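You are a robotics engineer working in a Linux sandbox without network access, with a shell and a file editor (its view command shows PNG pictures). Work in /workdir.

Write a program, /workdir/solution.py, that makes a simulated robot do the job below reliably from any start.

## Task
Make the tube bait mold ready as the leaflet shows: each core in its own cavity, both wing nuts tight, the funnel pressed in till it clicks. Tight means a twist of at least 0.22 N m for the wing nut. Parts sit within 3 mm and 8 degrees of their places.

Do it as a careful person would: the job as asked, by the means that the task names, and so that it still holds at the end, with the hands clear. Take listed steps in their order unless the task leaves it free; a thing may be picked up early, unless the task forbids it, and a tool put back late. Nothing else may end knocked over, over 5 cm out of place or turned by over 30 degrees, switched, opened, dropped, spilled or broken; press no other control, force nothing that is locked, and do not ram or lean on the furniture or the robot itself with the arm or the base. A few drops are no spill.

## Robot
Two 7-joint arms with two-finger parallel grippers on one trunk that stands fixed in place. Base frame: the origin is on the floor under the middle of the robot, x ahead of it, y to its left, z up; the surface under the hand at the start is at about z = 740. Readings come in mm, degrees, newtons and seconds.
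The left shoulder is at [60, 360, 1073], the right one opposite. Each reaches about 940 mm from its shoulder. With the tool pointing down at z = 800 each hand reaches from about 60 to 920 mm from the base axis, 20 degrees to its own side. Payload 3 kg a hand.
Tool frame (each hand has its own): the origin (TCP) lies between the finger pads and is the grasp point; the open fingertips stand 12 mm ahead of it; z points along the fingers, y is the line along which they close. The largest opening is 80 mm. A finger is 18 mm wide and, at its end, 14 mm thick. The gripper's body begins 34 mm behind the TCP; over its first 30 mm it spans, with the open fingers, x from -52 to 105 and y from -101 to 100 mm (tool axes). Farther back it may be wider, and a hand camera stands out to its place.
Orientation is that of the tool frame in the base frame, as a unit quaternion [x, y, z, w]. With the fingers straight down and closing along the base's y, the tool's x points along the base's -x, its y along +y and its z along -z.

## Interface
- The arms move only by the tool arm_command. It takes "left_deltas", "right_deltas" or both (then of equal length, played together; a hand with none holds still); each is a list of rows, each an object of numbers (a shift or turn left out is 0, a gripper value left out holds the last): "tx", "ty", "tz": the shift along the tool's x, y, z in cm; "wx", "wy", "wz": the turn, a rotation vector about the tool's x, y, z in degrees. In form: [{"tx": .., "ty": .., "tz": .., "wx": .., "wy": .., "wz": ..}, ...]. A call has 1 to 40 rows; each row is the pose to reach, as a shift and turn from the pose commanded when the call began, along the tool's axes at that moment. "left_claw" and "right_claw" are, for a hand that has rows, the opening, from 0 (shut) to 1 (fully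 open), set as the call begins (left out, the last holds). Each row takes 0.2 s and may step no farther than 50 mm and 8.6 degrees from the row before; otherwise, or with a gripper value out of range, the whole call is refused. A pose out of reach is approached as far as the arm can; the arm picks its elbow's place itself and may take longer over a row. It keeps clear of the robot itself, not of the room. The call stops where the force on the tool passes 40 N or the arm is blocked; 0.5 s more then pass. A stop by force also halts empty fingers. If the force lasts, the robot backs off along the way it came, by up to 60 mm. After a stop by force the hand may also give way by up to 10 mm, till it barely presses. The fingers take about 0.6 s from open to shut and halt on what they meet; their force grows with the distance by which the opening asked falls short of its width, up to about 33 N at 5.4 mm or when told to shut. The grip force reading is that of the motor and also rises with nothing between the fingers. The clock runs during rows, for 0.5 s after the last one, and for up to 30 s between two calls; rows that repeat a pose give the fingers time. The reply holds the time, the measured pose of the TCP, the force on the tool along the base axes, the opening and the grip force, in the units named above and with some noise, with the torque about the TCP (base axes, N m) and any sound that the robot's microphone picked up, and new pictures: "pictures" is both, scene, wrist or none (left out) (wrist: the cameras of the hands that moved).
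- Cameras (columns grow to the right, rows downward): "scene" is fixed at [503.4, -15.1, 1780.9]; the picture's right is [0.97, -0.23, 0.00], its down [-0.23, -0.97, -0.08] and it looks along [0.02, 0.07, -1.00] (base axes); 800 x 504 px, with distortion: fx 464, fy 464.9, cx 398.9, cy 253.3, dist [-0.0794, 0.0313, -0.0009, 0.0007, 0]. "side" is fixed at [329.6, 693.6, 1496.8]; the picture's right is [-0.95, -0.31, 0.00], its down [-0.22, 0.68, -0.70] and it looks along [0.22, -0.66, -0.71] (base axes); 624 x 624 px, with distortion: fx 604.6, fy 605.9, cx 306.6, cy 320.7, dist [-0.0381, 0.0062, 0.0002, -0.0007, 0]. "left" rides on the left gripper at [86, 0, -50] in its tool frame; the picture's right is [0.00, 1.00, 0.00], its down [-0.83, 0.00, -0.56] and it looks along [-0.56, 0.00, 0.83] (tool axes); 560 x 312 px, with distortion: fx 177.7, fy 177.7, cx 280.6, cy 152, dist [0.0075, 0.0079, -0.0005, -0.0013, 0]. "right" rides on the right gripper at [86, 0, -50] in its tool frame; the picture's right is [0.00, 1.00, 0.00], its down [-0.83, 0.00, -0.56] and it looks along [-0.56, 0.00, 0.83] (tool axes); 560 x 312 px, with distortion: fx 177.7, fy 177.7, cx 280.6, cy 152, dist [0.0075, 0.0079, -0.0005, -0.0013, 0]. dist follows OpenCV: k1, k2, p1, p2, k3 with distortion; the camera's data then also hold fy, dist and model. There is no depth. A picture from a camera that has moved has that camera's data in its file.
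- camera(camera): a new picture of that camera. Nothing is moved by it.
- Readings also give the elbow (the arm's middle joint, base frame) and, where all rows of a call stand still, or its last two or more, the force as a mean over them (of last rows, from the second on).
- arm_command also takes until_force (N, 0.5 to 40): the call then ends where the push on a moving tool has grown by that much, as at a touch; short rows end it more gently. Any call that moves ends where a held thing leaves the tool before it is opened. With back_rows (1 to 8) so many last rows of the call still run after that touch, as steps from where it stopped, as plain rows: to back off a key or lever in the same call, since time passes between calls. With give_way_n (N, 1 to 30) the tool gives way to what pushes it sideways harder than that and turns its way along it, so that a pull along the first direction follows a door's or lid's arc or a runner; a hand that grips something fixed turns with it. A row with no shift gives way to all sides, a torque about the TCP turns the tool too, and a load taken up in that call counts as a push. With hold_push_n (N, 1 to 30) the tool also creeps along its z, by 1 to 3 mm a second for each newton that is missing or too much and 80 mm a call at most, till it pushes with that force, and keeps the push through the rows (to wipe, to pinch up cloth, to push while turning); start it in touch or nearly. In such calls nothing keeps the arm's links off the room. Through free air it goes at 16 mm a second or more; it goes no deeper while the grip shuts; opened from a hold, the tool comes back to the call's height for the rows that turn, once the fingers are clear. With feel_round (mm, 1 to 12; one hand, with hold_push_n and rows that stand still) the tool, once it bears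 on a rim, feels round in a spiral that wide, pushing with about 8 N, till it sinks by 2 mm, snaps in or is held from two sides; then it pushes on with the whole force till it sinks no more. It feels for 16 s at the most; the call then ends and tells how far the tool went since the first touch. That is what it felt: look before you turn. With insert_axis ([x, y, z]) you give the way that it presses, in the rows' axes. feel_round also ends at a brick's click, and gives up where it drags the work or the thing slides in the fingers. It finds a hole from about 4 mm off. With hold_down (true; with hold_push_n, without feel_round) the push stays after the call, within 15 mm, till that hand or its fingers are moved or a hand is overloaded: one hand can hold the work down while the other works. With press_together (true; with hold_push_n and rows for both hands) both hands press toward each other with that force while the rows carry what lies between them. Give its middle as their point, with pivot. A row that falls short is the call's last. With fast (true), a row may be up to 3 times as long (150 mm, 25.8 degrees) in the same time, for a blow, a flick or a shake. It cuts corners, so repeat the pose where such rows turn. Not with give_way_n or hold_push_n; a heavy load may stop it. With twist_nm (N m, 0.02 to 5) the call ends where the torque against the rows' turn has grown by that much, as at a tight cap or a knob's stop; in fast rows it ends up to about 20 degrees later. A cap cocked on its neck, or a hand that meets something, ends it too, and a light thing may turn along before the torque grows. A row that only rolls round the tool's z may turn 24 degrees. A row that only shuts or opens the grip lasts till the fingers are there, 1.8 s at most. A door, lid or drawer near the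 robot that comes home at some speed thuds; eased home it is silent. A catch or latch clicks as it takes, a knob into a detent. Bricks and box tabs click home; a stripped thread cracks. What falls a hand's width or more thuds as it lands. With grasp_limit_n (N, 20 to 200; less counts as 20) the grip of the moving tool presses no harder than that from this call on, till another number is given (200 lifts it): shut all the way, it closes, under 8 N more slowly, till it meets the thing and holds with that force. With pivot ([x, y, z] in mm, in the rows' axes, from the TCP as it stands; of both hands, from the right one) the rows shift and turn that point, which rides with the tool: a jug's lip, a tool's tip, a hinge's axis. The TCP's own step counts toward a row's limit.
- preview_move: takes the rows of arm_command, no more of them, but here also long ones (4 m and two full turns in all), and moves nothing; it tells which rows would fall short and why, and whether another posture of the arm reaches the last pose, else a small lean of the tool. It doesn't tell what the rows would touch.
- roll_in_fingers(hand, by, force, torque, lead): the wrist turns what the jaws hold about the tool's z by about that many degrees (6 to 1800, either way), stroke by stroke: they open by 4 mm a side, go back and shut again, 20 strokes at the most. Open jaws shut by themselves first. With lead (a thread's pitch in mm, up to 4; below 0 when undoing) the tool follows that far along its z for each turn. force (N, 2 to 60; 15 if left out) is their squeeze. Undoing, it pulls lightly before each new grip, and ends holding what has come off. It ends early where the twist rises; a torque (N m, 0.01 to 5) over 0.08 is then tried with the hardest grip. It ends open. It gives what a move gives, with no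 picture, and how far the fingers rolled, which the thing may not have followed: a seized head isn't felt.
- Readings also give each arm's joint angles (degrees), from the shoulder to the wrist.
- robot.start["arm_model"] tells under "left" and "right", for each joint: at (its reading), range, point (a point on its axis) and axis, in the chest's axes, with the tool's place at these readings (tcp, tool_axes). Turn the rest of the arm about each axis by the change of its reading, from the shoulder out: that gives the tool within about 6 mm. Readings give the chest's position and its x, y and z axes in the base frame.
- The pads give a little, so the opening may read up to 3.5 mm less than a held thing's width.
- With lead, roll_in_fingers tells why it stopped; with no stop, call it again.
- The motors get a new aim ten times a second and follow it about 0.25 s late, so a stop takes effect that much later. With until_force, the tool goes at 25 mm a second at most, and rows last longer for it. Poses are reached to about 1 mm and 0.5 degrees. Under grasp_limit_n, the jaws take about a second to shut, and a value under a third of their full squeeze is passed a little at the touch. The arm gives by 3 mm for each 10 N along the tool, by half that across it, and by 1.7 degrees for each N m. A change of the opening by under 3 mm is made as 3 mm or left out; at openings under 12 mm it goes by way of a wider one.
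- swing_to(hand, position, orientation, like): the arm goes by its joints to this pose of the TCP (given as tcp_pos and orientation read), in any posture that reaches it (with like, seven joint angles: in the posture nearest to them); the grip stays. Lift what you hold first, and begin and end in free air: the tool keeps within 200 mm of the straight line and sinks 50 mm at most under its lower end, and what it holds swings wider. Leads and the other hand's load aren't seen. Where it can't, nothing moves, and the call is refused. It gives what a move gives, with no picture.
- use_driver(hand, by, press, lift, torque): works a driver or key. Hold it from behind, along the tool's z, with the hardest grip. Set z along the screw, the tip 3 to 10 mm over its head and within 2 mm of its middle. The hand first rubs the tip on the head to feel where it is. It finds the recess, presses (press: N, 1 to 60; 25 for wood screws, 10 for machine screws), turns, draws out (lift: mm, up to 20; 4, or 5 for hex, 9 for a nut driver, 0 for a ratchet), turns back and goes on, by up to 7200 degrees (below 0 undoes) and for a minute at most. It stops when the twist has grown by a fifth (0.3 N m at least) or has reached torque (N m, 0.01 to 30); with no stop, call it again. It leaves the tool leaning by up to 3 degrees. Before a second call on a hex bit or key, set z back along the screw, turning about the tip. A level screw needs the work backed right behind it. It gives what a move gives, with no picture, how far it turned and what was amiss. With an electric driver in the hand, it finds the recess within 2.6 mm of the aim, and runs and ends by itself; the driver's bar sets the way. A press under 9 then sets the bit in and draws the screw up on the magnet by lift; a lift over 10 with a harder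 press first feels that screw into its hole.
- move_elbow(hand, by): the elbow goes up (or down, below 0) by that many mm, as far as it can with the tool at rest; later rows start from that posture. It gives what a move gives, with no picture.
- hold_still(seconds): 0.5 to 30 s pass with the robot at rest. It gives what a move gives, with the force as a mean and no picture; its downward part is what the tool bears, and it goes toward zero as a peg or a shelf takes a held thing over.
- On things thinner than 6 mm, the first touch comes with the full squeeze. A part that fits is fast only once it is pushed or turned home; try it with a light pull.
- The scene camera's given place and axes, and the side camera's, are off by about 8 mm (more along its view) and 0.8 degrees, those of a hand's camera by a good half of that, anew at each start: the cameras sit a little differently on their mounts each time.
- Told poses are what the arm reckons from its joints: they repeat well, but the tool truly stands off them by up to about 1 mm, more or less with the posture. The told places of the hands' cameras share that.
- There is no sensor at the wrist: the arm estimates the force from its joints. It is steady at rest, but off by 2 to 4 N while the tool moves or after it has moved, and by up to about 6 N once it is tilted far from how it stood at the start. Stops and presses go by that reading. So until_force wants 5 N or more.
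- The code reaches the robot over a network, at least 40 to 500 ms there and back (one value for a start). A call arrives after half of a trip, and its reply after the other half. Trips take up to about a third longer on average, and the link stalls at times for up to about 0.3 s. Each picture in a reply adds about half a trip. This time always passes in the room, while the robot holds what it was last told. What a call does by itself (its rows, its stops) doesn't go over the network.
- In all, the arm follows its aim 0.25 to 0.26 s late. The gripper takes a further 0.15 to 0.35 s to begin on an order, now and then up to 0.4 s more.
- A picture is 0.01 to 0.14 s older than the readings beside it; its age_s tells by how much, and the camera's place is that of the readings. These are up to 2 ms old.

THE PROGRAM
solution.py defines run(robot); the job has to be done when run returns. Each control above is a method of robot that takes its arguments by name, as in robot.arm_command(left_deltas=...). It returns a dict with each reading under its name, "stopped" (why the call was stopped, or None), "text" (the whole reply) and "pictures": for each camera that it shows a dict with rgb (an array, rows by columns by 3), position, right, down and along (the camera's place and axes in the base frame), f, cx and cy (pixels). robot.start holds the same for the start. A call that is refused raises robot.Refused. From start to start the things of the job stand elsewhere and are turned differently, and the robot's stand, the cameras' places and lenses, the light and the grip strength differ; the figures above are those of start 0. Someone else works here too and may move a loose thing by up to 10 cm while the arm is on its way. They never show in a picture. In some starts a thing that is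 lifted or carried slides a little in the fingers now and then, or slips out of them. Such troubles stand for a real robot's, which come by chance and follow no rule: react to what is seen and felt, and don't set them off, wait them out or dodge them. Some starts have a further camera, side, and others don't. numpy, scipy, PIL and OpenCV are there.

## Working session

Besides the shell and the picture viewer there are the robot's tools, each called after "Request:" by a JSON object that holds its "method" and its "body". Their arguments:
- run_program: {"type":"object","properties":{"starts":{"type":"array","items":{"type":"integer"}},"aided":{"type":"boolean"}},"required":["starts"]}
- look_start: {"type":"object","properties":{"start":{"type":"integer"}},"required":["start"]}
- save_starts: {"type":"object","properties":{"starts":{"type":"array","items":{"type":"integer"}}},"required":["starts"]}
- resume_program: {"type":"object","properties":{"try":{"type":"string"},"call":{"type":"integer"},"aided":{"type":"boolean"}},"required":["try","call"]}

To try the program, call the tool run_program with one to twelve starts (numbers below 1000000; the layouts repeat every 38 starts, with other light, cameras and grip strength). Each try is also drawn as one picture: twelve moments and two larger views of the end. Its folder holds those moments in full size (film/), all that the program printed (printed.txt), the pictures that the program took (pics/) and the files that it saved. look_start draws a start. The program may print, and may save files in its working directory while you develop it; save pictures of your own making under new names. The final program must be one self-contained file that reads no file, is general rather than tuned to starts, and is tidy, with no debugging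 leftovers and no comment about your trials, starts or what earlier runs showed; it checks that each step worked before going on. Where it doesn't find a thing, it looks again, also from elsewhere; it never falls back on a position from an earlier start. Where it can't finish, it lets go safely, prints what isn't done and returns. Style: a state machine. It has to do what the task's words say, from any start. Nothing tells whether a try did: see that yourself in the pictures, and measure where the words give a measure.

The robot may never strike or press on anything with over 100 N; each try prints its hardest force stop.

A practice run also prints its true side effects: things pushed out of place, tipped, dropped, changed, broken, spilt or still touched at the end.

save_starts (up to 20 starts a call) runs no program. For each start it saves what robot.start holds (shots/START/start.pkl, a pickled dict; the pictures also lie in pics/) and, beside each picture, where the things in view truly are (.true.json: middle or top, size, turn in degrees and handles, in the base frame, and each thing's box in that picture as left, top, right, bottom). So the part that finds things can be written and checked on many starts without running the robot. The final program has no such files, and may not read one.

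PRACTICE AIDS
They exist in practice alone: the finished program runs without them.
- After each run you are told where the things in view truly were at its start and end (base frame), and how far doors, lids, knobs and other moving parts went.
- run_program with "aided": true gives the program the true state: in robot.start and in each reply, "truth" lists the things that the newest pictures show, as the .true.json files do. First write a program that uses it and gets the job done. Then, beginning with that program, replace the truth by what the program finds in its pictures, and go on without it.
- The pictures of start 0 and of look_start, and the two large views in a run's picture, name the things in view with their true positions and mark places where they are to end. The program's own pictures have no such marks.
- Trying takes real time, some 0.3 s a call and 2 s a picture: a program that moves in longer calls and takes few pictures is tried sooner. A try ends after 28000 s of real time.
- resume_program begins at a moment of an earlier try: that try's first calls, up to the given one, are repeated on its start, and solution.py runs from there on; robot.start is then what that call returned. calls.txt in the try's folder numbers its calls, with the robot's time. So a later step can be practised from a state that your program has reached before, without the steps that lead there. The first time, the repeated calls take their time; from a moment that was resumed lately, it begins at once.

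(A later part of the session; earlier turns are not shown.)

```bash
cd /workdir && cat src/50_arm* src/60_room* src/70_plans*
```

```text
# ---------------------------------------------------------------- the arms

DOWN = np.diag([-1.0, 1.0, -1.0])
WIDE = 80.0
FULL_STRETCH = 0.996


def tool_axes(yaw, pitch=0):
    """Fingers down, turned by yaw; pitch raises the camera's side."""
    return turn(np.multiply.outer(yaw, Z)) @ DOWN @ turn(np.multiply.outer(pitch, Y))


def lean_of(where):
    """The level rotation vector that tips the fingers from straight down to where they point."""
    pointing = where[..., :3, 2]
    return unit(np.cross(-Z, pointing)) * angle_between(-Z, pointing)[..., None]


def backed_off(where, height):
    """The tool as nearly straight above as it can be without shifting along the fingers' closing line."""
    return pose(np.multiply.outer(height, unit(Z - where[2, 1] * where[:3, 1]))) @ where


def line_to(start, goal, step, turn_step=6.0):
    """Evenly spaced poses from just after start to goal."""
    shift, spin = goal[:3, 3] - start[:3, 3], turn_vector(goal[:3, :3] @ start[:3, :3].T)
    count = max(1, math.ceil(np.linalg.norm(shift) / step), math.ceil(np.linalg.norm(spin) / turn_step))
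    shares = np.arange(1, count + 1)[:, None] / count
    return list(pose(start[:3, 3] + shares * shift, turn(shares * spin) @ start[:3, :3]))


class Chain:
    """An arm's joints, to tell beforehand what it reaches and where its links will be."""

    def __init__(self, model, chest):
        self.at, self.limits = np.array(model['at']), np.array(model['range'])
        self.points = carry(chest, np.array(model['point']))
        self.axes = unit(np.array(model['axis'])) @ chest[:3, :3].T
        self.tool = chest @ pose(model['tcp'], np.array(model['tool_axes']).T)
        self.shoulder = self.points[0]
        self.sense = np.sign(self.axes[0, 2])

    def bearing(self, position):
        return np.degrees(np.arctan2(position[..., 1] - self.shoulder[1], position[..., 0] - self.shoulder[0]))

    def middle_yaw(self, position):
        return self.bearing(position) - self.sense * self.limits[6].mean()

    def yaw_of(self, where):
        """The tool's yaw, counted within the sweep of the last joint."""
        level = turn(-lean_of(where)) @ where[..., :3, :3] @ DOWN
        middle = self.middle_yaw(where[..., :3, 3])
        return middle + wrap(heading(level) - middle)

    def stretch(self, goals):
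        """The share of their length to which upper arm and forearm have to stretch."""
        elbow, wrist = self.points[3:5]
        hand, shoulder = spot(inverse(self.tool), wrist), spot(inverse(goals), self.shoulder)
        across = np.linalg.norm(shoulder[..., :2], axis=-1) - np.linalg.norm(hand[:2])
        return np.hypot(across, shoulder[..., 2] - hand[2]) / (math.dist(self.shoulder, elbow) + math.dist(elbow, wrist))

    def forward(self, angles):
        moved, points, axes = pose(np.zeros((len(angles), 3))), [], []
        for point, axis, change in zip(self.points, self.axes, (angles - self.at).T):
            points.append(spot(moved, point))
            axes.append(moved[:, :3, :3] @ axis)
            spin = turn(change[:, None] * axis)
            moved = moved @ pose(point - spin @ point, spin)
        return moved @ self.tool, np.stack(points, 1), np.stack(axes, 1)

    def upright(self, goals):
        """Joint angles with the elbow up that bring the tool near each goal."""
        bearing = self.bearing(goals[:, :3, 3])
        angles = np.tile([0.0, 30, 0, 95, 0, 55, 0], (len(goals), 1))
        angles[:, 0], angles[:, 6] = self.sense * bearing, self.sense * (bearing - self.yaw_of(goals))
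        return angles

    def solve(self, goals):
        """For each goal: how strained the posture is (infinite out of reach), and the joints' places."""
        angles = self.upright(goals)
        for _ in range(14):
            tool, points, axes = self.forward(angles)
            spin = turn_vector(goals[:, :3, :3] @ np.swapaxes(tool[:, :3, :3], 1, 2))
            error = np.hstack([goals[:, :3, 3] - tool[:, :3, 3], 4 * spin])
            effect = np.dstack([np.radians(np.cross(axes, tool[:, None, :3, 3] - points)), 4 * axes])
            step = (effect @ np.linalg.solve(np.swapaxes(effect, 1, 2) @ effect + 0.05 * np.eye(6), error[..., None]))[..., 0]
            angles += step * 20 / np.maximum(np.abs(step).max(1, keepdims=True), 20)
        room = np.minimum(angles - self.limits[:, 0], self.limits[:, 1] - angles).min(1)
        stretch = self.stretch(goals)
        strain = np.clip(1 - room / 30, 0, None) ** 2 + 3 * np.clip((stretch - 0.9) * 10, 0, None) ** 4
        strain += np.clip(np.abs(angles[:, 4]) / 60 - 0.5, 0, None) ** 2
        return np.where((np.abs(error).max(1) < 4) & (room > 6) & (stretch < FULL_STRETCH), strain, np.inf), points


class Arm:
    """One arm with its gripper and camera. Moves are given as poses in the base frame."""

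    def __init__(self, robot, side):
        self.robot, self.side, self.reply = robot, side, robot.start
        chest = pose(robot.start['chest position'], np.array(robot.start['chest axes']).T)
        self.chain = Chain(robot.start['arm_model'][side], chest)
        self.camera = Camera(robot.start['pictures'][side], self.pose)
        self.outward = np.sign(self.chain.shoulder[1])
        self.park = pose(self.chain.shoulder * (1, 1, 0) + (340, 130 * self.outward, TABLE + 290), DOWN)
        self.mold, self.first_views = None, []
        self.clicked = False

    def read(self, name):
        return self.reply[f'{self.side}_{name}']

    @property
    def pose(self):
        return pose(self.read('tcp_pos'), Rotation.from_quat(self.read('orientation')).as_matrix())

    @property
    def opening(self):
        return self.read('grip_width')

    @property
    def swivel(self):
        """How far the elbow has drifted to the side, as it does when the hand turns."""
        return abs(self.read('joint angles')[2])

    def raise_elbow(self):
        self.reply = self.robot.move_elbow(hand=self.side, by=300)

    def swing_to_park(self):
        quaternion = Rotation.from_matrix(self.park[:3, :3]).as_quat()
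        self.reply = self.robot.swing_to(hand=self.side, position=self.park[:3, 3].tolist(), orientation=quaternion.tolist(),
                                         like=self.chain.upright(self.park[None])[0].tolist())

    def rows(self, poses):
        steps = inverse(self.pose) @ np.array(poses)
        values = np.hstack([steps[:, :3, 3] / 10, turn_vector(steps[:, :3, :3])])
        return [dict(zip(('tx', 'ty', 'tz', 'wx', 'wy', 'wz'), map(float, row))) for row in values]

    def command(self, poses, opening=None, **options):
        options[f'{self.side}_deltas'] = self.rows(poses)
        if opening is not None:
            options[f'{self.side}_claw'] = float(np.clip(opening / WIDE, 0, 1))
        self.reply = self.robot.arm_command(**options)
        self.clicked |= any(line.startswith('heard') and ('snap' in line or 'click' in line)
                            for line in self.reply['text'].splitlines())
        return not self.reply['stopped']

    def follow(self, poses):
        """Goes through closely spaced poses; False if it was stopped or fell short."""
        for first in range(0, len(poses), 24):
            piece = poses[first:first + 24]
            for rest in piece, piece[-1:]:
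                if not self.command(line_to(self.pose, rest[0], 45, 8) + rest[1:]):
                    return False
                miss = np.linalg.norm(self.pose[:3, 3] - piece[-1][:3, 3])
                if miss < 2.5:
                    break
            if miss > 6:
                return False
        return True

    def slide(self, goal, step):
        return self.follow(line_to(self.pose, goal, step))

    def lower(self, poses, force):
        """Goes through poses till it touches something."""
        for first in range(0, len(poses), 36):
            if not self.command(line_to(self.pose, poses[first], 45, 8) + list(poses[first + 1:first + 36]), until_force=force):
                break

    def feel_in(self, width, force):
        self.command([self.pose] * 2, hold_push_n=force, feel_round=width, insert_axis=(-self.pose[2, :3]).tolist())

    def roll(self, yaw, step, advance=0.0, **options):
        """Turns the upright tool about its own axis to a yaw, advancing along it; False if it was stopped."""
        angle = float(self.chain.yaw_of(self.pose) - yaw)
        count = max(1, math.ceil(abs(angle) / step))
        options[f'{self.side}_deltas'] = [{'wz': angle * k / count, 'tz': advance / 10 * k / count} for k in range(1, count + 1)]
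        self.reply = self.robot.arm_command(**options)
        return not self.reply['stopped']

    def twist(self):
        """The mean torque about the vertical that the tool bears at rest."""
        readings = []
        for _ in range(3):
            self.command([self.pose])
            readings.append(self.read('wrist_torque')[2])
        return np.mean(readings)

    def grip(self, opening):
        self.command([self.pose] * 2, opening)

    def look(self):
        self.command([self.pose] * 2, pictures='wrist')
        return View(self.reply['pictures'][self.side], self.camera, self.pose, self.opening)

    def between(self, start, goal, step):
        """Poses from just after start to goal that turn the way the wrist can."""
        ends = np.array([start, goal])
        places, leans, yaws = ends[:, :3, 3], lean_of(ends), self.chain.yaw_of(ends)
        spin = np.hypot(yaws[1] - yaws[0], np.linalg.norm(leans[1] - leans[0]))
        count = max(1, math.ceil(np.linalg.norm(places[1] - places[0]) / step), math.ceil(spin / 6))
        places, leans, yaws = (np.linspace(*values, count + 1)[1:] for values in (places, leans, yaws))
        return list(pose(places, turn(leans) @ tool_axes(yaws)))


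# ---------------------------------------------------------------- room to move

def spaced(low, high, step):
    return np.linspace(low, high, max(2, math.ceil((high - low) / step) + 1))


def box_faces(lows, highs, step):
    points = grid(*[spaced(low, high, step) for low, high in zip(lows, highs)])
    return points[(np.isclose(points, lows) | np.isclose(points, highs)).any(1)]


def finger_points(narrowest, widest):
    """Points of the space that the fingers sweep between two openings."""
    layers = [grid(spaced(-half, half, 4.5), spaced(narrowest / 2, widest / 2 + thick, 4.5), (z,))
              for z, half, thick in ((12, 9, 14), (5, 9, 15), (-3, 9, 16), (-14, 10, 20), (-26, 11, 25))]
    return np.vstack([layer * (1, side, 1) for layer in layers for side in (1, -1)])


BODY_POINTS = np.vstack([
    grid(spaced(-20, 20, 14), spaced(-101, 101, 14), (-34,)),
    grid((-51, -36, 36, 51), spaced(-101, 101, 14), (-41.5,)),
    grid((-51, 51), spaced(-101, 101, 14), (-56, -72, -100)),
    grid(spaced(63, 87, 12), (-18, -6, 6, 18), (-41.5,)),
    grid((105,), (-18, -6, 6, 18), (-59, -80)),
])
LEAFLET_STAND = np.array([(x, y, z) for x in (-210, 210) for y, z in ((0, -5), (134, 265), (193, -5))])
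LEAFLET_PLANES = ConvexHull(LEAFLET_STAND).equations


class Room:
    """The space that the things on the table leave to a hand, above a least height."""

    def __init__(self, things, least=TABLE):
        self.leaflets = [thing for thing in things if thing.kind is LEAFLET]
        self.tops = heights([solid for thing in things if thing.kind is not LEAFLET for solid in thing.solids]).clip(least)
        self.near, self.wide = cv2.dilate(self.tops, disc(2.5)), cv2.dilate(self.tops, disc(10))

    @staticmethod
    def sunk(chart, poses, points):
        placed = carry(poses, points)
        return (look_up(chart, placed) - placed[..., 2]).max(-1)

    def depth(self, poses, narrowest, widest):
        """How far each pose would have to rise for the hand to be clear; below 0 it is clear."""
        return np.maximum(self.sunk(self.near, poses, finger_points(narrowest, widest)) + 0.6,
                          self.sunk(self.wide, poses, BODY_POINTS) + 2.5)

    def leaflet_gap(self, points):
        gaps = [(carry(inverse(thing.pose), points) @ LEAFLET_PLANES[:, :3].T + LEAFLET_PLANES[:, 3]).max(-1)
                for thing in self.leaflets]
        return np.min(gaps + [np.full(points.shape[:-1], 1000.0)], 0)

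    def hand_gap(self, poses, opening, load=np.zeros((0, 3))):
        """The room that a hand and its load have to spare before the leaflet."""
        tips = np.vstack([finger_points(opening, opening)[::3], load])
        return np.minimum(self.leaflet_gap(carry(poses, tips)).min(1), self.leaflet_gap(carry(poses, BODY_POINTS[::2])).min(1) - 7)

    def strain(self, arm, poses, opening, load=np.zeros((0, 3))):
        """The strain of each pose for an arm; infinite out of reach or too near the leaflet."""
        if not len(poses):
            return np.zeros(0)
        strain, joints = arm.chain.solve(poses)
        forearm = joints[:, [4]] + np.array([0, 0.25, 0.5])[:, None] * (joints[:, [3]] - joints[:, [4]])
        links = np.hstack([carry(poses, grid((0,), (0,), (-125, -170, -215, -250))), forearm])
        gap = np.minimum(self.hand_gap(poses, opening, load), self.leaflet_gap(links).min(1) - 69)
        return np.where(gap > 0, strain + np.clip(1 - gap / 23, 0, None), np.inf)

    def route(self, arm, start, goal, opening, held=None):
        """Poses that lead up, across over everything and down to the goal; None if there is no way."""
        load = np.zeros((0, 3)) if held is None else carry(held.pose, held.kind.skin)
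        body = np.vstack([BODY_POINTS, finger_points(arm.opening, arm.opening), finger_points(opening, opening), load])
        step = 30 if held is None else 22
        for pull in (0, 50, 110, 190):
            stops = [start] + [pose(-min(pull, max(end[0, 3] - 380, 0)) * X) @ end for end in (start, goal)] + [goal]
            across = np.array([start] + [where for a, b in zip(stops, stops[1:]) if not np.allclose(a, b)
                                         for where in arm.between(a, b, step)])
            lift = self.sunk(np.maximum(self.wide, TABLE + 40), across, body) + (9 if held else 16)
            across[:, 2, 3] = np.maximum(across[:, 2, 3], (across[:, 2, 3] + lift).max())
            climb, descent = line_to(start, across[0], 14), line_to(across[-1], goal, 12)
            if np.isfinite(self.strain(arm, across[min(2, len(across) - 1):], opening, load[::4])).all():
                return climb + list(across) + [across[-1]] + descent
        return None

    def viewpoints(self, arm, target, distance, best_pitch):
        """Tool poses from which the camera has a target in plain view, and how awkward each one is."""
        yaw, pitch, below, farther = grid(range(-180, 180, 20), (-35, -17, 0, 18), (0, 0.25), (1, 1.3, 1.7)).T
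        axes, mount = tool_axes(yaw, pitch), arm.camera.mount
        rays = unit(mount[:3, 2] + below[:, None] * mount[:3, 1]) * (distance * farther)[:, None]
        poses = pose(target - (axes @ (mount[:3, 3] + rays)[..., None])[..., 0], axes)
        sight = target + unit(spot(poses, mount[:3, 3]) - target)[:, None] * np.arange(30, distance, 4)[:, None]
        hidden = (look_up(self.tops, sight) > sight[..., 2]).any(1) | (self.leaflet_gap(sight) < 3).any(1)
        strain = np.full(len(poses), np.inf)
        clear = self.depth(poses, WIDE, WIDE) < -10
        strain[clear] = self.strain(arm, poses[clear], WIDE)
        return poses, strain + 3 * hidden + below + 3 * (farther - 1) + np.abs(pitch - best_pitch) / 30


# ---------------------------------------------------------------- plans

BACK_OFF = 35.0
MOVE_COST = 1.5


@dataclass
class Plan:
    """One move of a thing: by which arm and grasp, from which tool pose, to which pose of the thing."""
    arm: Arm
    grasp: Grasp
    pick: np.ndarray
    cost: float
    goal: np.ndarray = None
    seats: bool = False


def awkwardness(room, arm, poses, grasps, limit=400):
    """How awkward each tool pose is with its grasp; infinite where it cannot be taken."""
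    lean, slant = np.linalg.norm(lean_of(poses), axis=1), np.abs(poses[:, 2, 1])
    possible = (lean < 53) & (slant < 0.34) & (arm.chain.stretch(poses) < FULL_STRETCH)
    cost = np.where(possible, (lean / 45) ** 2 + 2 * slant, np.inf)
    widths = np.array([grasp.width for grasp in grasps])
    for width in np.unique(widths):
        same = np.flatnonzero((widths == width) & np.isfinite(cost))
        for rows in (same[first:first + 500] for first in range(0, len(same), 500)):
            clear = (room.depth(poses[rows], width, width + GAPE) < 0) & (room.hand_gap(poses[rows], width + GAPE) > 0)
            cost[rows] += np.where(clear, 0.5 * (room.depth(poses[rows], width, width + GAPE + 12) > 0), np.inf)
    cost += [grasp.cost for grasp in grasps]
    rows = np.flatnonzero(np.isfinite(cost))
    rows = np.random.default_rng(0).permutation(rows)
    rows = rows[np.argsort(cost[rows] // 1.0, kind='stable')]
    cost[rows[limit:]] = np.inf
    rows = rows[:limit]
    for width in np.unique(widths[rows]):
        same = rows[widths[rows] == width]
        cost[same] += room.strain(arm, poses[same], width + GAPE)
        same = same[np.isfinite(cost[same])]
        cost[same] += 0.3 * room.strain(arm, raised(poses[same], BACK_OFF + 10), width + GAPE)
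    return cost


def easiest(room, arm, places, grasps):
    """For each grasp: the cost of the easiest of the places, and that place."""
    poses = places[:, None] @ np.array([grasp.tool for grasp in grasps])
    cost = awkwardness(room, arm, poses.reshape(-1, 4, 4), grasps * len(places)).reshape(len(places), -1)
    return cost.min(0), places[cost.argmin(0)]


def lies_flat(kind, where):
    """A lying nut rocks on its hub, so that a wing tip may be as low as the table."""
    return kind is NUT and abs(where[2, 2]) < 0.5


def levelled(kind, where):
    """A lying nut is grasped as if its wings lay level."""
    if not lies_flat(kind, where):
        return where
    return where @ pose(axes=turn(-np.degrees(np.arctan(where[2, 0] / where[2, 1])) * Z))


def set_down_poses(kind, goals, tools):
    """The goals tipped a little toward an upright hand, no farther than the thing falls back by itself."""
    lean = lean_of(goals @ tools)
    ease = np.clip(np.linalg.norm(lean, axis=-1, keepdims=True) - 30, 0, kind.settles)
    tipped = pose(goals[..., :3, 3], turn(-unit(lean) * ease) @ goals[..., :3, :3])
    tipped[..., 2, 3] += (carry(goals, kind.shape.corners)[..., 2].min(-1)
                          - carry(tipped, kind.shape.corners)[..., 2].min(-1))
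    return tipped


class Planner:
    """Finds the next move that brings a thing to its seat, by way of the table where one move will not do."""

    def __init__(self, kind, arms, room, area, seat, rng):
        self.kind, self.arms, self.room, self.area, self.rng = kind, arms, room, area, rng
        self.seats = seat @ (spins(24) if kind is NUT else kind.twins)

    def plan(self, where, favourite=None, jitter=0.0, fewest=0, patient=True):
        """The cheapest next move. It keeps to the favourite arm if it can; jitter varies the choice of grasp.

        fewest moves have to come before the seating one; if patient, one more is made where that is easier.
        """
        def bias(arm):
            return self.rng.uniform(0, jitter) + 1.2 * (favourite not in (None, arm))

        where, found = levelled(self.kind, where), []
        for moves in range(fewest, 4):
            if not found or patient and moves == found[0][0] + 1 and found[0][1].cost > MOVE_COST * moves:
                found += [(moves, plan) for plan in self.search(where, moves, bias)[:1]]
        if found:
            return min((plan for _, plan in found), key=lambda plan: plan.cost)
        return self.shift(where, self.picks(where[None], self.kind.loose_grasps(where), bias))

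    def shift(self, where, picks):
        """The easiest way to put it in a roomy place, lying as it did."""
        foot = carry(where, self.kind.shape.corners)[:, 2].min()
        shifts = self.stopovers(picks, [pose(np.append(-self.kind.centre(where)[:2], -foot)) @ where])
        return next(filter(self.passable, sorted(shifts, key=lambda plan: plan.cost)), None)

    def search(self, where, moves, bias=lambda arm: 0):
        """The best first moves after which the thing is seated in so many more, costed with those."""
        kind = self.kind
        picks = self.picks(where @ kind.twins, [grasp for grasp in kind.grasps if moves or grasp.seats], bias)
        if not moves:
            plans = sorted(self.seatings(picks), key=lambda plan: plan.cost)
            return list(itertools.islice(filter(self.passable, plans[:12]), 1))
        attitudes = [kind.resting(rest, 0, 0, 0, 0) for rest in kind.rests if rest.moves == moves - 1]
        plans = sorted(self.stopovers(picks, attitudes), key=lambda plan: plan.cost)[:(12, 16, 4)[moves - 1]]
        whole = (replace(plan, cost=plan.cost + MOVE_COST + after.cost)
                 for plan in filter(self.passable, plans) for after in self.search(plan.goal, moves - 1)[:1])
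        return sorted(itertools.islice(whole, 4 - moves), key=lambda plan: plan.cost)

    def passable(self, plan):
        """Whether the arm finds its way to the thing, and on with it."""
        put = raised(plan.goal @ plan.grasp.tool, BACK_OFF / 2)
        held = Thing(self.kind, inverse(plan.grasp.tool))
        return (self.room.route(plan.arm, plan.pick, put, plan.grasp.width, held)
                and self.room.route(plan.arm, plan.arm.park, raised(plan.pick, BACK_OFF), plan.grasp.width + GAPE))

    def picks(self, places, grasps, bias):
        found = []
        for arm in self.arms if grasps else ():
            found += [Plan(arm, grasp, place @ grasp.tool, cost + bias(arm))
                      for grasp, cost, place in zip(grasps, *easiest(self.room, arm, places, grasps)) if np.isfinite(cost)]
        return found

    def seatings(self, picks):
        for arm in self.arms:
            own = [pick for pick in picks if pick.arm is arm]
            if own:
                costs, goals = easiest(self.room, arm, self.seats, [pick.grasp for pick in own])
                yield from (replace(pick, goal=goal, seats=True, cost=pick.cost + cost)
                            for pick, cost, goal in zip(own, costs, goals) if np.isfinite(cost))

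    def free_places(self, origin):
        """Roomy places on the table, near the seat, the arms and where the thing comes from."""
        places = grid(*[np.arange(0, size, 5) for size in CHART_SIZE]) * CELL + CHART_CORNER
        bare = cv2.distanceTransform((self.room.tops <= TABLE).astype(np.uint8), cv2.DIST_L2, 5) * CELL
        inland = cv2.distanceTransform(self.area, cv2.DIST_L2, 5) * CELL
        gap = np.minimum(look_up(bare, places), self.room.leaflet_gap(np.insert(places, 2, TABLE + 60, 1)) - 20)
        gap = np.minimum(gap, look_up(inland, places) * 1.5 - 40) - self.kind.radius
        reach = np.max([np.linalg.norm(places - arm.chain.shoulder[:2], axis=1) for arm in self.arms], 0)
        merit = np.minimum(gap, 100) - 0.12 * np.linalg.norm(places - origin[:2], axis=1)
        merit -= 0.3 * np.clip(reach - 720, 0, None) + 0.1 * np.linalg.norm(places - self.seats[0, :2, 3], axis=1)
        merit = np.where(gap > 12, merit + self.rng.uniform(0, 8, len(merit)), -np.inf)
        for _ in range(5):
            place = places[merit.argmax()]
            if np.isfinite(merit.max()):
                yield place
            merit[np.linalg.norm(places - place, axis=1) < 90] = -np.inf

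    def stopovers(self, picks, attitudes):
        """For each roomy place, arm and attitude of the thing: the easiest ways to put it there."""
        if not picks:
            return
        for rank, place in enumerate(self.free_places(picks[0].pick[:3, 3])):
            for arm, attitude in itertools.product(self.arms, attitudes):
                own = [pick for pick in picks if pick.arm is arm]
                if not own:
                    continue
                goals = np.repeat(pose(np.append(place, TABLE)) @ spins(12) @ attitude, len(own), 0)
                plans = own * 12
                tools = np.array([plan.grasp.tool for plan in plans])
                eased = set_down_poses(self.kind, goals, tools)
                costs = awkwardness(self.room, arm, eased @ tools, [plan.grasp for plan in plans], 200)
                costs += [plan.cost for plan in plans]
                costs += 0.25 * rank + angle_between(eased[:, :3, 2], goals[:, :3, 2]) / 20
                by_yaw = costs.reshape(12, -1)
                for row in sorted((third + by_yaw[third:third + 4].min(1).argmin() for third in (0, 4, 8))):
                    best = row * len(own) + by_yaw[row].argmin()
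                    if np.isfinite(costs[best]):
                        yield replace(plans[best], goal=goals[best], cost=costs[best])
```

```bash
cd /workdir && sed -n 1,290p src/80_job*
```

```text
# ---------------------------------------------------------------- the job

THREAD = 7.0
TIGHT = 0.45
SETBACKS = 6


class Setback(Exception):
    """A step did not turn out as it should."""


def require(condition, otherwise):
    if not condition:
        raise Setback(otherwise)


@dataclass(eq=False)
class Task:
    """A thing to be put in. seat is in the mold's frame; from rim above it on, the thing is in its hole."""
    name: str
    kind: Kind
    seat: np.ndarray
    rim: float
    sitting: Thing = None
    fastened: bool = False
    moves: int = 0
    setbacks: int = 0

    @property
    def done(self):
        return self.sitting is not None and (self.fastened or self.kind not in (NUT, FUNNEL))

    @cached_property
    def showing(self):
        """Its kind, cut down to what sticks out of the mold."""
        return self.kind if self.kind in (LID, NUT) else replace(self.kind, shape=self.kind.shape.above(self.rim))

    def sighted(self, mold, views):
        """The thing as the views show it in its seat, or None if they do not."""
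        kind, seat = self.showing, mold @ self.seat
        guesses = seat[None]
        if kind is NUT:
            guesses = np.vstack([raised(seat, -depth) @ spins(24)[:12] for depth in (0, THREAD / 2, THREAD)])
        guess = max(guesses, key=lambda where: judge(kind, where, views).score)
        seen = judge(kind, refine(kind.shape, guess, views, (1, 1, 1.5, 2, 2, 5), pose(kind.centre(guess))), views)
        off, tilt = np.linalg.norm(seen.centre - kind.centre(guess)), angle_between(seen.pose[:3, 2], Z)
        if self.kind is PIN and shows_through(seen, MOLD.shape, mold, views) > 0.45:
            return None
        return seen if seen.quality > kind.plain and off < 2.5 and tilt < (1.5 if kind is LID else 8) else None


def leaflet_steps():
    tasks = [Task(kind.name, kind, pose((*pocket, PLATE - 8)), 8) for kind, pocket in zip(CORES, POCKETS)]
    orders = 'first', 'second'
    tasks += [Task(f'{order} dowel pin', PIN, pose((*hole, PLATE - 11)), 11) for order, hole in zip(orders, DOWELS)]
    tasks += [Task(LID.name, LID, pose(PLATE * Z), 28)]
    tasks += [Task(f'{order} wing nut', NUT, pose((*stud, LID_TOP + THREAD)), 5) for order, stud in zip(orders, STUDS)]
    return tasks + [Task(FUNNEL.name, FUNNEL, pose((*SPRUE, LID_TOP - 9)), 9)]


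class State(Enum):
    EXPLORE = auto()
    SURVEY = auto()
    CALIBRATE = auto()
    FIND = auto()
    CHOOSE = auto()
    INSPECT = auto()
    PICK = auto()
    CARRY = auto()
    SET_DOWN = auto()
    SEAT = auto()
    CHECK = auto()
    TIGHTEN = auto()
    PRESS = auto()
    REVIEW = auto()
    RECOVER = auto()
    LEAVE = auto()
    END = auto()


class Job:
    """The state machine. Each state is the method of its name, which returns the next state or raises Setback."""

    def __init__(self, robot):
        self.robot, self.rng = robot, np.random.default_rng(0)
        self.arms = [Arm(robot, 'left'), Arm(robot, 'right')]
        self.tasks = leaflet_steps()
        self.task = self.tasks[0]
        self.area = self.leaflet = self.mold = self.rack = None
        self.views, self.loose, self.doubted = [], [], []
        self.thing = self.plan = self.held = self.lost_at = None
        self.reviewed = False

    def run(self):
        state = State.EXPLORE
        while state is not State.END:
            try:
                state = getattr(self, state.name.lower())()
            except (Setback, self.robot.Refused) as setback:
                print(f'{self.task.name}: {setback}')
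                self.task.setbacks += 1
                state = State.RECOVER if self.task.setbacks < SETBACKS + 4 else State.END
        undone = [task.name for task in self.tasks if not task.done]
        print(f'Not done: {", ".join(undone)}.' if undone else 'The mold is ready.')

    # ------------------------------------------------------------ what is known

    @property
    def unrest(self):
        """How much to vary the ways of looking and grasping: the more, the more has gone wrong."""
        return min(self.task.setbacks, 3)

    def sticking_out(self):
        """The things that sit in the mold and are not part of its shape."""
        return [task.sitting for task in self.tasks
                if task.sitting and (self.mold.kind is MOLD or task.kind in (NUT, FUNNEL))]

    def room(self, without=None):
        things = [self.leaflet, self.mold, self.rack] + self.loose + self.sticking_out()
        lid_astray = self.task.kind is LID and self.lost_at is not None
        return Room([thing for thing in things if thing and thing is not without], TABLE + 105 * lid_astray)

    def floor(self, without=None):
        """A chart of the flat tops on which a thing may lie."""
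        slabs = [thing for thing in self.loose + [self.rack] if thing and thing.kind in (LID, RACK) and thing is not without]
        return heights(self.mold.solids[:2] + [thing.solids[0] for thing in slabs])

    def within(self, reach):
        """The chart's cells on the table that lie so near to a shoulder."""
        places = chart_places()
        return self.area * (np.min([np.linalg.norm(places - arm.chain.shoulder[:2], axis=2) for arm in self.arms], 0) < reach)

    def planner(self):
        seat = self.mold.pose @ self.task.seat
        return Planner(self.task.kind, self.arms, self.room(self.thing), self.area, seat, self.rng)

    def replan(self, favourite=None):
        jitter, unchecked = 0.7 * self.unrest, self.task.kind is LID and not self.reviewed
        self.plan = self.planner().plan(self.thing.pose, favourite, jitter, int(unchecked), not self.task.moves)

    def doubt(self, condition, otherwise):
        """As require; a match at this place then counts for less in later searches."""
        if not condition:
            self.doubted.append(self.thing)
        require(condition, otherwise)

    def sight_mold(self, views, before=()):
        """The mold's pose as the arm in use sees it in these views, past the solids before it."""
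        hidden = list(before) + [solid for thing in self.sticking_out() for solid in thing.solids]
        return refine(self.mold.kind.shape, self.arm.mold, [view.without(hidden) for view in views],
                      (0.7, 0.7, 0.5, 0.1, 0.1, 0.2), reaches=(3, 2, 2))

    def holding(self):
        if self.held is None:
            return False
        grasp = self.plan.grasp
        return self.arm.opening > 3 if grasp.loose else abs(self.arm.opening + 0.6 - grasp.width) < 2.5

    # ------------------------------------------------------------ getting about

    def use(self, arm):
        """Gets the other arm out of this one's way."""
        if arm is not self.arm:
            self.park()
            self.arm = arm

    def nearest_arm(self, thing):
        return min(self.arms, key=lambda arm: math.dist(arm.chain.shoulder, thing.centre))

    def park(self):
        self.travel(self.arm.park)
        if self.arm.swivel > 8:
            self.arm.swing_to_park()

    def travel(self, goal, opening=WIDE):
        arm = self.arm
        if arm.swivel > 80 and self.held is None and goal is not arm.park:
            self.park()
        if arm.swivel > 25:
            arm.raise_elbow()
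        if self.held is None:
            route = self.room().route(arm, arm.pose, goal, opening)
        else:
            route = self.room(self.thing).route(arm, arm.pose, goal, arm.opening, Thing(self.thing.kind, self.held))
        require(route, 'there is no way for the arm')
        if self.held is None and abs(arm.opening - opening) > 3:
            arm.grip(opening)
        arrived = arm.follow(route)
        require(self.held is None or self.holding(), 'it has slipped')
        require(arrived, 'the arm did not get there')

    def let_go(self, opening):
        """Opens the fingers and rises till they could open fully."""
        arm = self.arm
        arm.grip(min(opening, WIDE))
        self.held = None
        height = max(BACK_OFF, self.room().depth(arm.pose[None], 0, WIDE)[0] + 8)
        require(arm.slide(backed_off(arm.pose, height), 6), 'the hand did not come clear')

    def look_round(self, target, distance, count, pitch=0, yaw=None):
        """Views of a target from so many different sides."""
        arm, room, views = self.arm, self.room(), []
        poses, costs = room.viewpoints(arm, target, distance, pitch)
        yaws = arm.chain.yaw_of(poses)
        costs += self.rng.uniform(0, 0.3 * self.unrest, len(costs))
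        for _ in range(count):
            turning = np.abs(yaws - arm.chain.yaw_of(arm.pose)) / 250 if yaw is None else np.abs(yaws - yaw) / 60
            order = np.argsort(costs + turning)[:8]
            best = next((k for k in order if np.isfinite(costs[k]) and room.route(arm, arm.pose, poses[k], WIDE)), None)
            if best is not None:
                self.travel(poses[best])
                views.append(arm.look())
                costs += 4 * np.clip(1 - np.abs(wrap(yaws - yaws[best])) / 80, 0, None)
        return views

    def look_at_mold(self, count):
        views = self.look_round(spot(self.mold.pose, PLATE * Z), 145, count)
        require(views, 'the mold is out of reach')
        return views

    def look_again(self, earlier):
        """A view from just where an earlier one was taken, in which what has come since stands out."""
        self.travel(earlier.tool)
        view = self.arm.look()
        view.earlier = earlier
        return view

    # ------------------------------------------------------------ states: finding

    def explore(self):
        """Looks over the table from high up for its extent and for the leaflet, which the arms have to avoid."""
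        views = []
        self.use(self.arms[1])
        for arm in self.arms:
            self.use(arm)
            ahead, own = 60 * (self.task.setbacks % 3), []
            for inward, yaw in (0, -30), (210, -10), (420, 0):
                self.travel(pose(arm.park[:3, 3] + (ahead + 40, -inward * arm.outward, 0), tool_axes(yaw * arm.outward)))
                own.append(arm.look())
            arm.camera.learn_table(own)
            views += own
        mosaic = Mosaic(views, TABLE + 8)
        self.area = table_area(mosaic)
        require(self.area.any(), 'the table is not in sight')
        leaflet = find_leaflet(mosaic, self.area)
        require(leaflet.quality > CLEAR, 'the leaflet is not in sight')
        self.leaflet = leaflet
        return State.SURVEY

    def survey(self):
        """Takes pictures of all the table within reach, each time from somewhat other places."""
        places = chart_places()[self.within(900) > 0]
        targets = grid(*[spaced(low + 100, high - 100, 250) for low, high in zip(places.min(0), places.max(0))], (TABLE,))
        targets[:, :2] += self.rng.uniform(-20, 20, (len(targets), 2)) * self.unrest
        targets = targets[self.room().leaflet_gap(targets) > 0]
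        middle, self.views = np.clip(np.median(targets[:, 1]), -100, 100), []
        for arm in sorted(self.arms, key=lambda arm: arm is not self.arm):
            self.use(arm)
            views = [view for target in targets if (target[1] > middle) == (arm.outward > 0)
                     for view in self.look_round(target, 280, 1, 18, 0)]
            if arm.mold is None:
                require(views, 'the table is out of reach')
                arm.camera.learn_mount(views)
            self.views += views
        if any(arm.mold is None for arm in self.arms):
            return State.CALIBRATE
        self.use(self.nearest_arm(self.mold))
        earlier = [view for view in self.arm.first_views if self.room().depth(view.tool[None], WIDE, WIDE) < -5]
        self.views += map(self.look_again, earlier) if self.task.kind is PIN and earlier else self.look_at_mold(3)
        return State.FIND

    def calibrate(self):
        """Finds the mold, and with it how each hand's camera really sits."""
        mosaic = Mosaic(self.views, TABLE + 8)
        self.area = table_area(mosaic)
        mold = find_slab(MOLD, mosaic, self.area, [self.leaflet])
        require(mold.quality > FAINT, 'the mold is not in sight')
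        self.mold = mold
        for arm in sorted(self.arms, key=lambda arm: arm is not self.arm):
            self.use(arm)
            close = self.look_at_mold(4)
            where = locate_again(self.mold, TABLE, close).pose
            views = close + [view for view in self.views if view.camera is arm.camera]
            where = refine(MOLD.shape, where, views, (5, 5, 1, 0.2, 0.2, 2), None, (6, 4, 3, 2, 2), [arm.camera])
            require(judge(MOLD, where, close).quality > CLEAR, 'the mold is not where it seemed to be')
            arm.mold = self.mold.pose = where
            arm.first_views = close
```

```bash
cd /workdir && sed -n 290,560p src/80_job*
```

```text
            arm.first_views = close
            self.views += close
        self.leaflet.pose = refine(LEAFLET.shape, self.leaflet.pose, self.views, (8, 8, 1, 0.1, 0.1, 2))
        return State.FIND

    def find(self):
        """Finds the loose things in the survey's pictures."""
        fixed, close = [self.leaflet, self.mold], self.views[-3:]
        for task in self.tasks:
            if task.moves and not task.sitting:
                self.note_seated(task, task.sighted(self.sight_mold(close), close))
        wanted = [task.kind for task in self.tasks if not task.sitting]
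        mosaic = Mosaic(self.views, TABLE + 8)
        rack = find_slab(RACK, mosaic, self.area, fixed)
        self.rack = rack if rack.quality > CLEAR else self.rack
        racks = [self.rack] if self.rack else []
        self.loose = [find_lid(mosaic, self.area, fixed + racks)] if LID in wanted else []
        self.loose = [thing for thing in self.loose if thing.quality > FAINT]
        floor = self.floor()
        area = cv2.erode(self.within(960), disc(8)) * (heights([carry(self.leaflet.pose, LEAFLET_STAND)]) <= TABLE)
        del mosaic
        mosaic = Mosaic(self.views, floor + 9)
        for kind in filter(wanted.count, CORES + [FUNNEL, NUT, PIN]):
            known = [self.leaflet] + self.loose + self.sticking_out() + ([] if kind in CORES else racks + [self.mold])
            matches = list(find_parts(kind, wanted.count(kind) + (14 if kind is PIN else 3), mosaic, area, floor, known))
            for match in sorted(matches, key=self.likelihood, reverse=True):
                same = [other for other in self.loose if other.kind is kind]
                if (match.quality > FAINT and len(same) < wanted.count(kind)
                        and all(math.dist(other.centre, match.centre) > 12 for other in same)):
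                    self.loose.append(match)
        if self.task.sitting or any(thing.kind is self.task.kind for thing in self.loose):
            self.lost_at = None
        return State.CHOOSE

    def likelihood(self, match):
        """A match counts for less where one has proved false, and far from where the thing was lost."""
        doubts = sum(other.kind is match.kind and math.dist(other.centre, match.centre) < 12 for other in self.doubted)
        away = 0 if self.lost_at is None else min(math.dist(match.centre, self.lost_at), 300)
        return match.quality - 0.15 * doubts - away / 2000

    def choose(self):
        """Takes up the first step of the leaflet that is not done, and plans its next move."""
        task = next((task for task in self.tasks if not task.done), None)
        if task is None:
            return State.LEAVE if self.reviewed else State.REVIEW
        self.task = task
        if task.sitting:
            return State.TIGHTEN if task.kind is NUT else State.PRESS
        seat = spot(self.mold.pose, task.seat[:3, 3])
        things = [thing for thing in self.loose if thing.kind is task.kind]
        require(things, 'it is not in sight')
        if self.thing not in things:
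            self.thing = min(things, key=lambda thing: math.dist(thing.centre, seat) - 1000 * min(thing.quality, SURE))
        if task.kind is LID and not self.reviewed and self.thing.centre[2] < TABLE + 12:
            return State.REVIEW
        self.replan()
        return State.INSPECT

    def inspect(self):
        """Looks at the thing from close by with the arm that is to take it, and plans with what that shows."""
        thing = self.thing
        self.use(self.plan.arm if self.plan else self.nearest_arm(thing))
        views = self.look_round(thing.centre, 125 + thing.kind.radius / 2, 2 + (self.task.setbacks > 1))
        self.doubt(views, 'there is no place to look at it from')
        seen = locate_again(thing, look_up(self.floor(thing), thing.centre), views)
        self.doubt(seen.quality > CLEAR, 'it is not where it was seen')
        thing.pose = seen.pose
        self.replan(self.arm)
        self.doubt(self.plan, 'there is no way to take it')
        return State.PICK if self.plan.arm is self.arm else State.INSPECT

    # ------------------------------------------------------------ states: handling

    def pick(self):
        """Makes sure from just above that the thing is still there, and takes it."""
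        arm, thing, grasp = self.arm, self.thing, self.plan.grasp
        self.task.moves += 1
        require(self.task.moves < 14, 'it has been moved often and is no nearer to its seat')
        self.travel(backed_off(self.plan.pick, BACK_OFF), grasp.width + GAPE)
        views = [arm.look()]
        seen = refine(thing.kind.shape, thing.pose, views, (1, 1, 0.3, 0.3, 0.3, 1.5), pose(thing.centre))
        self.doubt(judge(thing.kind, seen, views).quality > FAINT, 'it is no longer where it was')
        pick = seen @ inverse(thing.pose) @ self.plan.pick
        arm.lower(backed_off(pick, np.append(np.arange(BACK_OFF - 3, 7, -2.5), np.linspace(6, 0, 5))), 8)
        require(arm.pose[2, 3] - pick[2, 3] < 2.5, 'the fingers met something on their way down')
        if lies_flat(thing.kind, seen):
            arm.lower(backed_off(arm.pose, -np.arange(0.7, 6, 0.7)), 5)
        arm.grip(0)
        self.held = inverse(arm.pose) @ pick @ inverse(grasp.tool)
        self.held[1, 3] = inverse(grasp.tool)[1, 3]
        self.doubt(self.holding(), 'the fingers did not get hold of it as planned')
        return State.CARRY

    def carry(self):
        """Brings the thing over its seat, or over the place where it is to be put down."""
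        plan, grasp = self.plan, inverse(self.held)
        if plan.seats:
            self.travel(raised(self.arm.mold @ inverse(self.mold.pose) @ plan.goal @ grasp, self.task.rim + 9))
        else:
            self.travel(raised(set_down_poses(self.thing.kind, plan.goal, grasp) @ grasp, 16))
        return State.SEAT if plan.seats else State.SET_DOWN

    def set_down(self):
        """Lowers the thing onto the table, to take it again in a better way."""
        self.arm.lower(raised(self.arm.pose, -np.arange(1.25, 21, 1.25)), 6)
        self.thing.pose = self.plan.goal
        self.let_go(self.arm.opening + GAPE)
        return State.CHOOSE if self.task.setbacks < SETBACKS else State.LEAVE

    def seat(self):
        """Lines the held thing up with its hole by sight, lowers it, and feels it in if it bears on the rim."""
        arm, task = self.arm, self.task
        for each in self.arms:
            each.clicked = False
        for spiral in (3,) if task.kind is LID else (3, 5):
            view = arm.look()
            require(self.holding(), 'it has slipped')
            held = locate_held(task.kind, view.tool @ self.held, view)
            self.held = inverse(view.tool) @ held.pose
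            goal = self.sight_mold([view], held.solids) @ inverse(self.mold.pose) @ self.plan.goal @ inverse(self.held)
            arm.slide(raised(goal, task.rim + 7), 3)
            arm.lower(raised(goal, np.arange(task.rim + 6, -4, -1.25)), 8)
            if arm.pose[2, 3] - goal[2, 3] > 1.5 and self.holding():
                arm.feel_in(spiral, 14)
            require(self.holding(), 'it has slipped')
            if arm.pose[2, 3] - goal[2, 3] < min(task.rim - 2, 4):
                self.let_go(arm.opening + GAPE)
                return State.CHECK
            arm.slide(raised(arm.pose, goal[2, 3] + task.rim + 9 - arm.pose[2, 3]), 3)
        raise Setback('it does not go in')

    def sight_seated(self):
        """The thing in its seat, as seen from where the hand is or else from two sides."""
        seen = self.task.sighted(self.arm.mold, [self.arm.look()])
        if not seen:
            views = self.look_round(spot(self.mold.pose, self.task.seat[:3, 3] + 15 * Z), 130, 2)
            seen = self.task.sighted(self.arm.mold, views)
        return seen

    def check(self):
        """Looks whether the thing sits in its place."""
        seen = self.sight_seated()
        require(seen, 'it does not sit in its place')
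        self.loose.remove(self.thing)
        self.note_seated(self.task, seen)
        return State.CHOOSE

    def note_seated(self, task, seen):
        task.sitting = seen
        if seen and seen.kind is LID:
            self.mold.kind, self.reviewed = CLOSED_MOLD, False

    def tighten(self):
        """Runs the wing nut down by half turns, holding it by its hub, till it is tight."""
        task, opening = self.task, 50
        hub = task.seat[:3, 3] + (18 - THREAD) * Z
        room, place = self.room(task.sitting), spot(self.mold.pose, hub)
        self.use(min(self.arms, key=lambda arm: (arm is not self.arm) + room.strain(
            arm, pose(place, tool_axes(arm.chain.middle_yaw(place) + np.arange(-90, 91, 30))), opening).max()))
        arm = self.arm
        last = arm.chain.middle_yaw(place) - 85
        first = last + 15 + (heading(task.sitting.pose) - last - 15) % 180
        self.travel(pose(place + BACK_OFF * Z, tool_axes(first)), opening)
        views = [arm.look()]
        mold = self.sight_mold(views)
        task.sitting = task.sighted(mold, views)
        require(task.sitting, 'it is not on its stud')
        place, first = spot(mold, hub), first + wrap(2 * (heading(task.sitting.pose) - first)) / 2
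        arm.slide(pose(place + BACK_OFF * Z, tool_axes(first)), 3)
        arm.lower(raised(pose(place, tool_axes(first)), np.linspace(BACK_OFF, 0, 16)), 8)
        require(arm.pose[2, 3] - place[2] < 2.5, 'the fingers met something on their way down')
        for _ in range(20):
            arm.grip(0)
            require(13 < arm.opening < 20, 'the fingers did not get hold of its hub')
            if not arm.roll(last, 8, 1.6, twist_nm=0.4) and self.draw_tight(opening):
                self.let_go(opening)
                task.sitting = self.sight_seated()
                require(task.sitting, 'it is not on its stud')
                task.fastened = True
                return State.CHOOSE
            arm.grip(opening)
            yaw = arm.chain.yaw_of(arm.pose)
            if yaw < last + 20:
                arm.slide(pose(place + 5 * Z, arm.pose[:3, :3]), 7)
                require(arm.roll(yaw + 180, 18), 'the fingers met something')
            arm.slide(pose(place, tool_axes(arm.chain.yaw_of(arm.pose))), 3)
        raise Setback('it does not get tight')

    def draw_tight(self, opening):
        """Turns the nut on in small steps; whether it then bears the full twist at rest."""
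        arm = self.arm
        arm.grip(opening)
        slack = arm.twist()
        arm.grip(0)
        for _ in range(10):
            arm.roll(arm.chain.yaw_of(arm.pose) - 6, 6)
            if arm.twist() - slack > TIGHT:
                return True
        return False

    def press(self):
        """Presses the funnel down with the shut fingertips till it clicks."""
        arm, task = self.arm, self.task
        mouth = task.seat[:3, 3] + FUNNEL.shape.corners[:, 2].max() * Z
        yaw, pitch = grid(range(-180, 180, 15), (-20, -10, 0, 10, 20)).T
        poses = pose(spot(arm.mold, mouth), tool_axes(yaw, pitch)) @ pose(np.outer(9 * np.sign(pitch), X) - 12 * Z)
        grasps = [Grasp(pose(), 0, abs(lean) / 10) for lean in pitch]
        costs = awkwardness(self.room(task.sitting), arm, poses, grasps)
        costs += np.abs(arm.chain.yaw_of(poses) - arm.chain.yaw_of(arm.pose)) / 250
        require(np.isfinite(costs.min()), 'its mouth is out of reach')
        touch = poses[costs.argmin()]
        self.travel(raised(touch, 12), 0)
        for force in (28, 33, 38):
            arm.slide(raised(touch, 4), 3)
            arm.lower(raised(touch, np.arange(3, -24, -0.8)), force)
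            if any(arm.clicked for arm in self.arms):
                break
        self.let_go(0)
        require(any(arm.clicked for arm in self.arms), 'it does not click')
        task.fastened = True
        return State.CHOOSE

    def review(self):
        """Before the mold is closed, and at the end: looks whether all still sits in its place."""
        views = self.look_at_mold(2)
        mold = self.sight_mold(views)
        for task in [task for task in self.tasks if task.sitting in self.sticking_out()]:
            seen = task.sighted(mold, views) or task.sighted(mold, self.look_round(task.sitting.centre, 130, 2))
            task.sitting = seen
            if not seen or task.kind is NUT and seen.pose[2, 3] > (mold @ task.seat)[2, 3] - THREAD / 2:
                task.fastened = False
                raise Setback(f'the {task.name} is not in its place')
        self.reviewed = True
        return State.CHOOSE

    # ------------------------------------------------------------ states: trouble and the end

    def recover(self):
        """Puts down what is still held and gets clear; then looks at everything anew, or gives up."""
        arm, self.reviewed = self.arm, False
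        if self.held is not None and arm.opening > 3 and arm.pose[2, 3] > self.plan.pick[2, 3] + 8:
            plan = replace(self.plan, seats=False)
            self.plan = self.planner().shift(plan.pick @ inverse(plan.grasp.tool), [plan])
            if self.plan:
                self.plan.grasp = replace(plan.grasp, loose=True)
                return State.CARRY
            self.plan = plan
            arm.lower(raised(arm.pose, -np.arange(1.5, 120, 1.5)), 6)
        try:
            dropped = self.held is not None
            self.let_go(arm.opening + GAPE * (arm.read('grasp_force') > 5))
            if dropped:
                self.lost_at = arm.pose[:3, 3]
            self.park()
        except Setback:
            require(arm.pose[2, 3] > TABLE + 130, 'the hand is stuck')
            arm.swing_to_park()
        if self.task.setbacks >= SETBACKS:
            return State.LEAVE
        return State.SURVEY if self.leaflet else State.EXPLORE

    def leave(self):
        """Takes the hands clear of the work."""
        self.park()
        return State.END


def run(robot):
    Job(robot).run()
```

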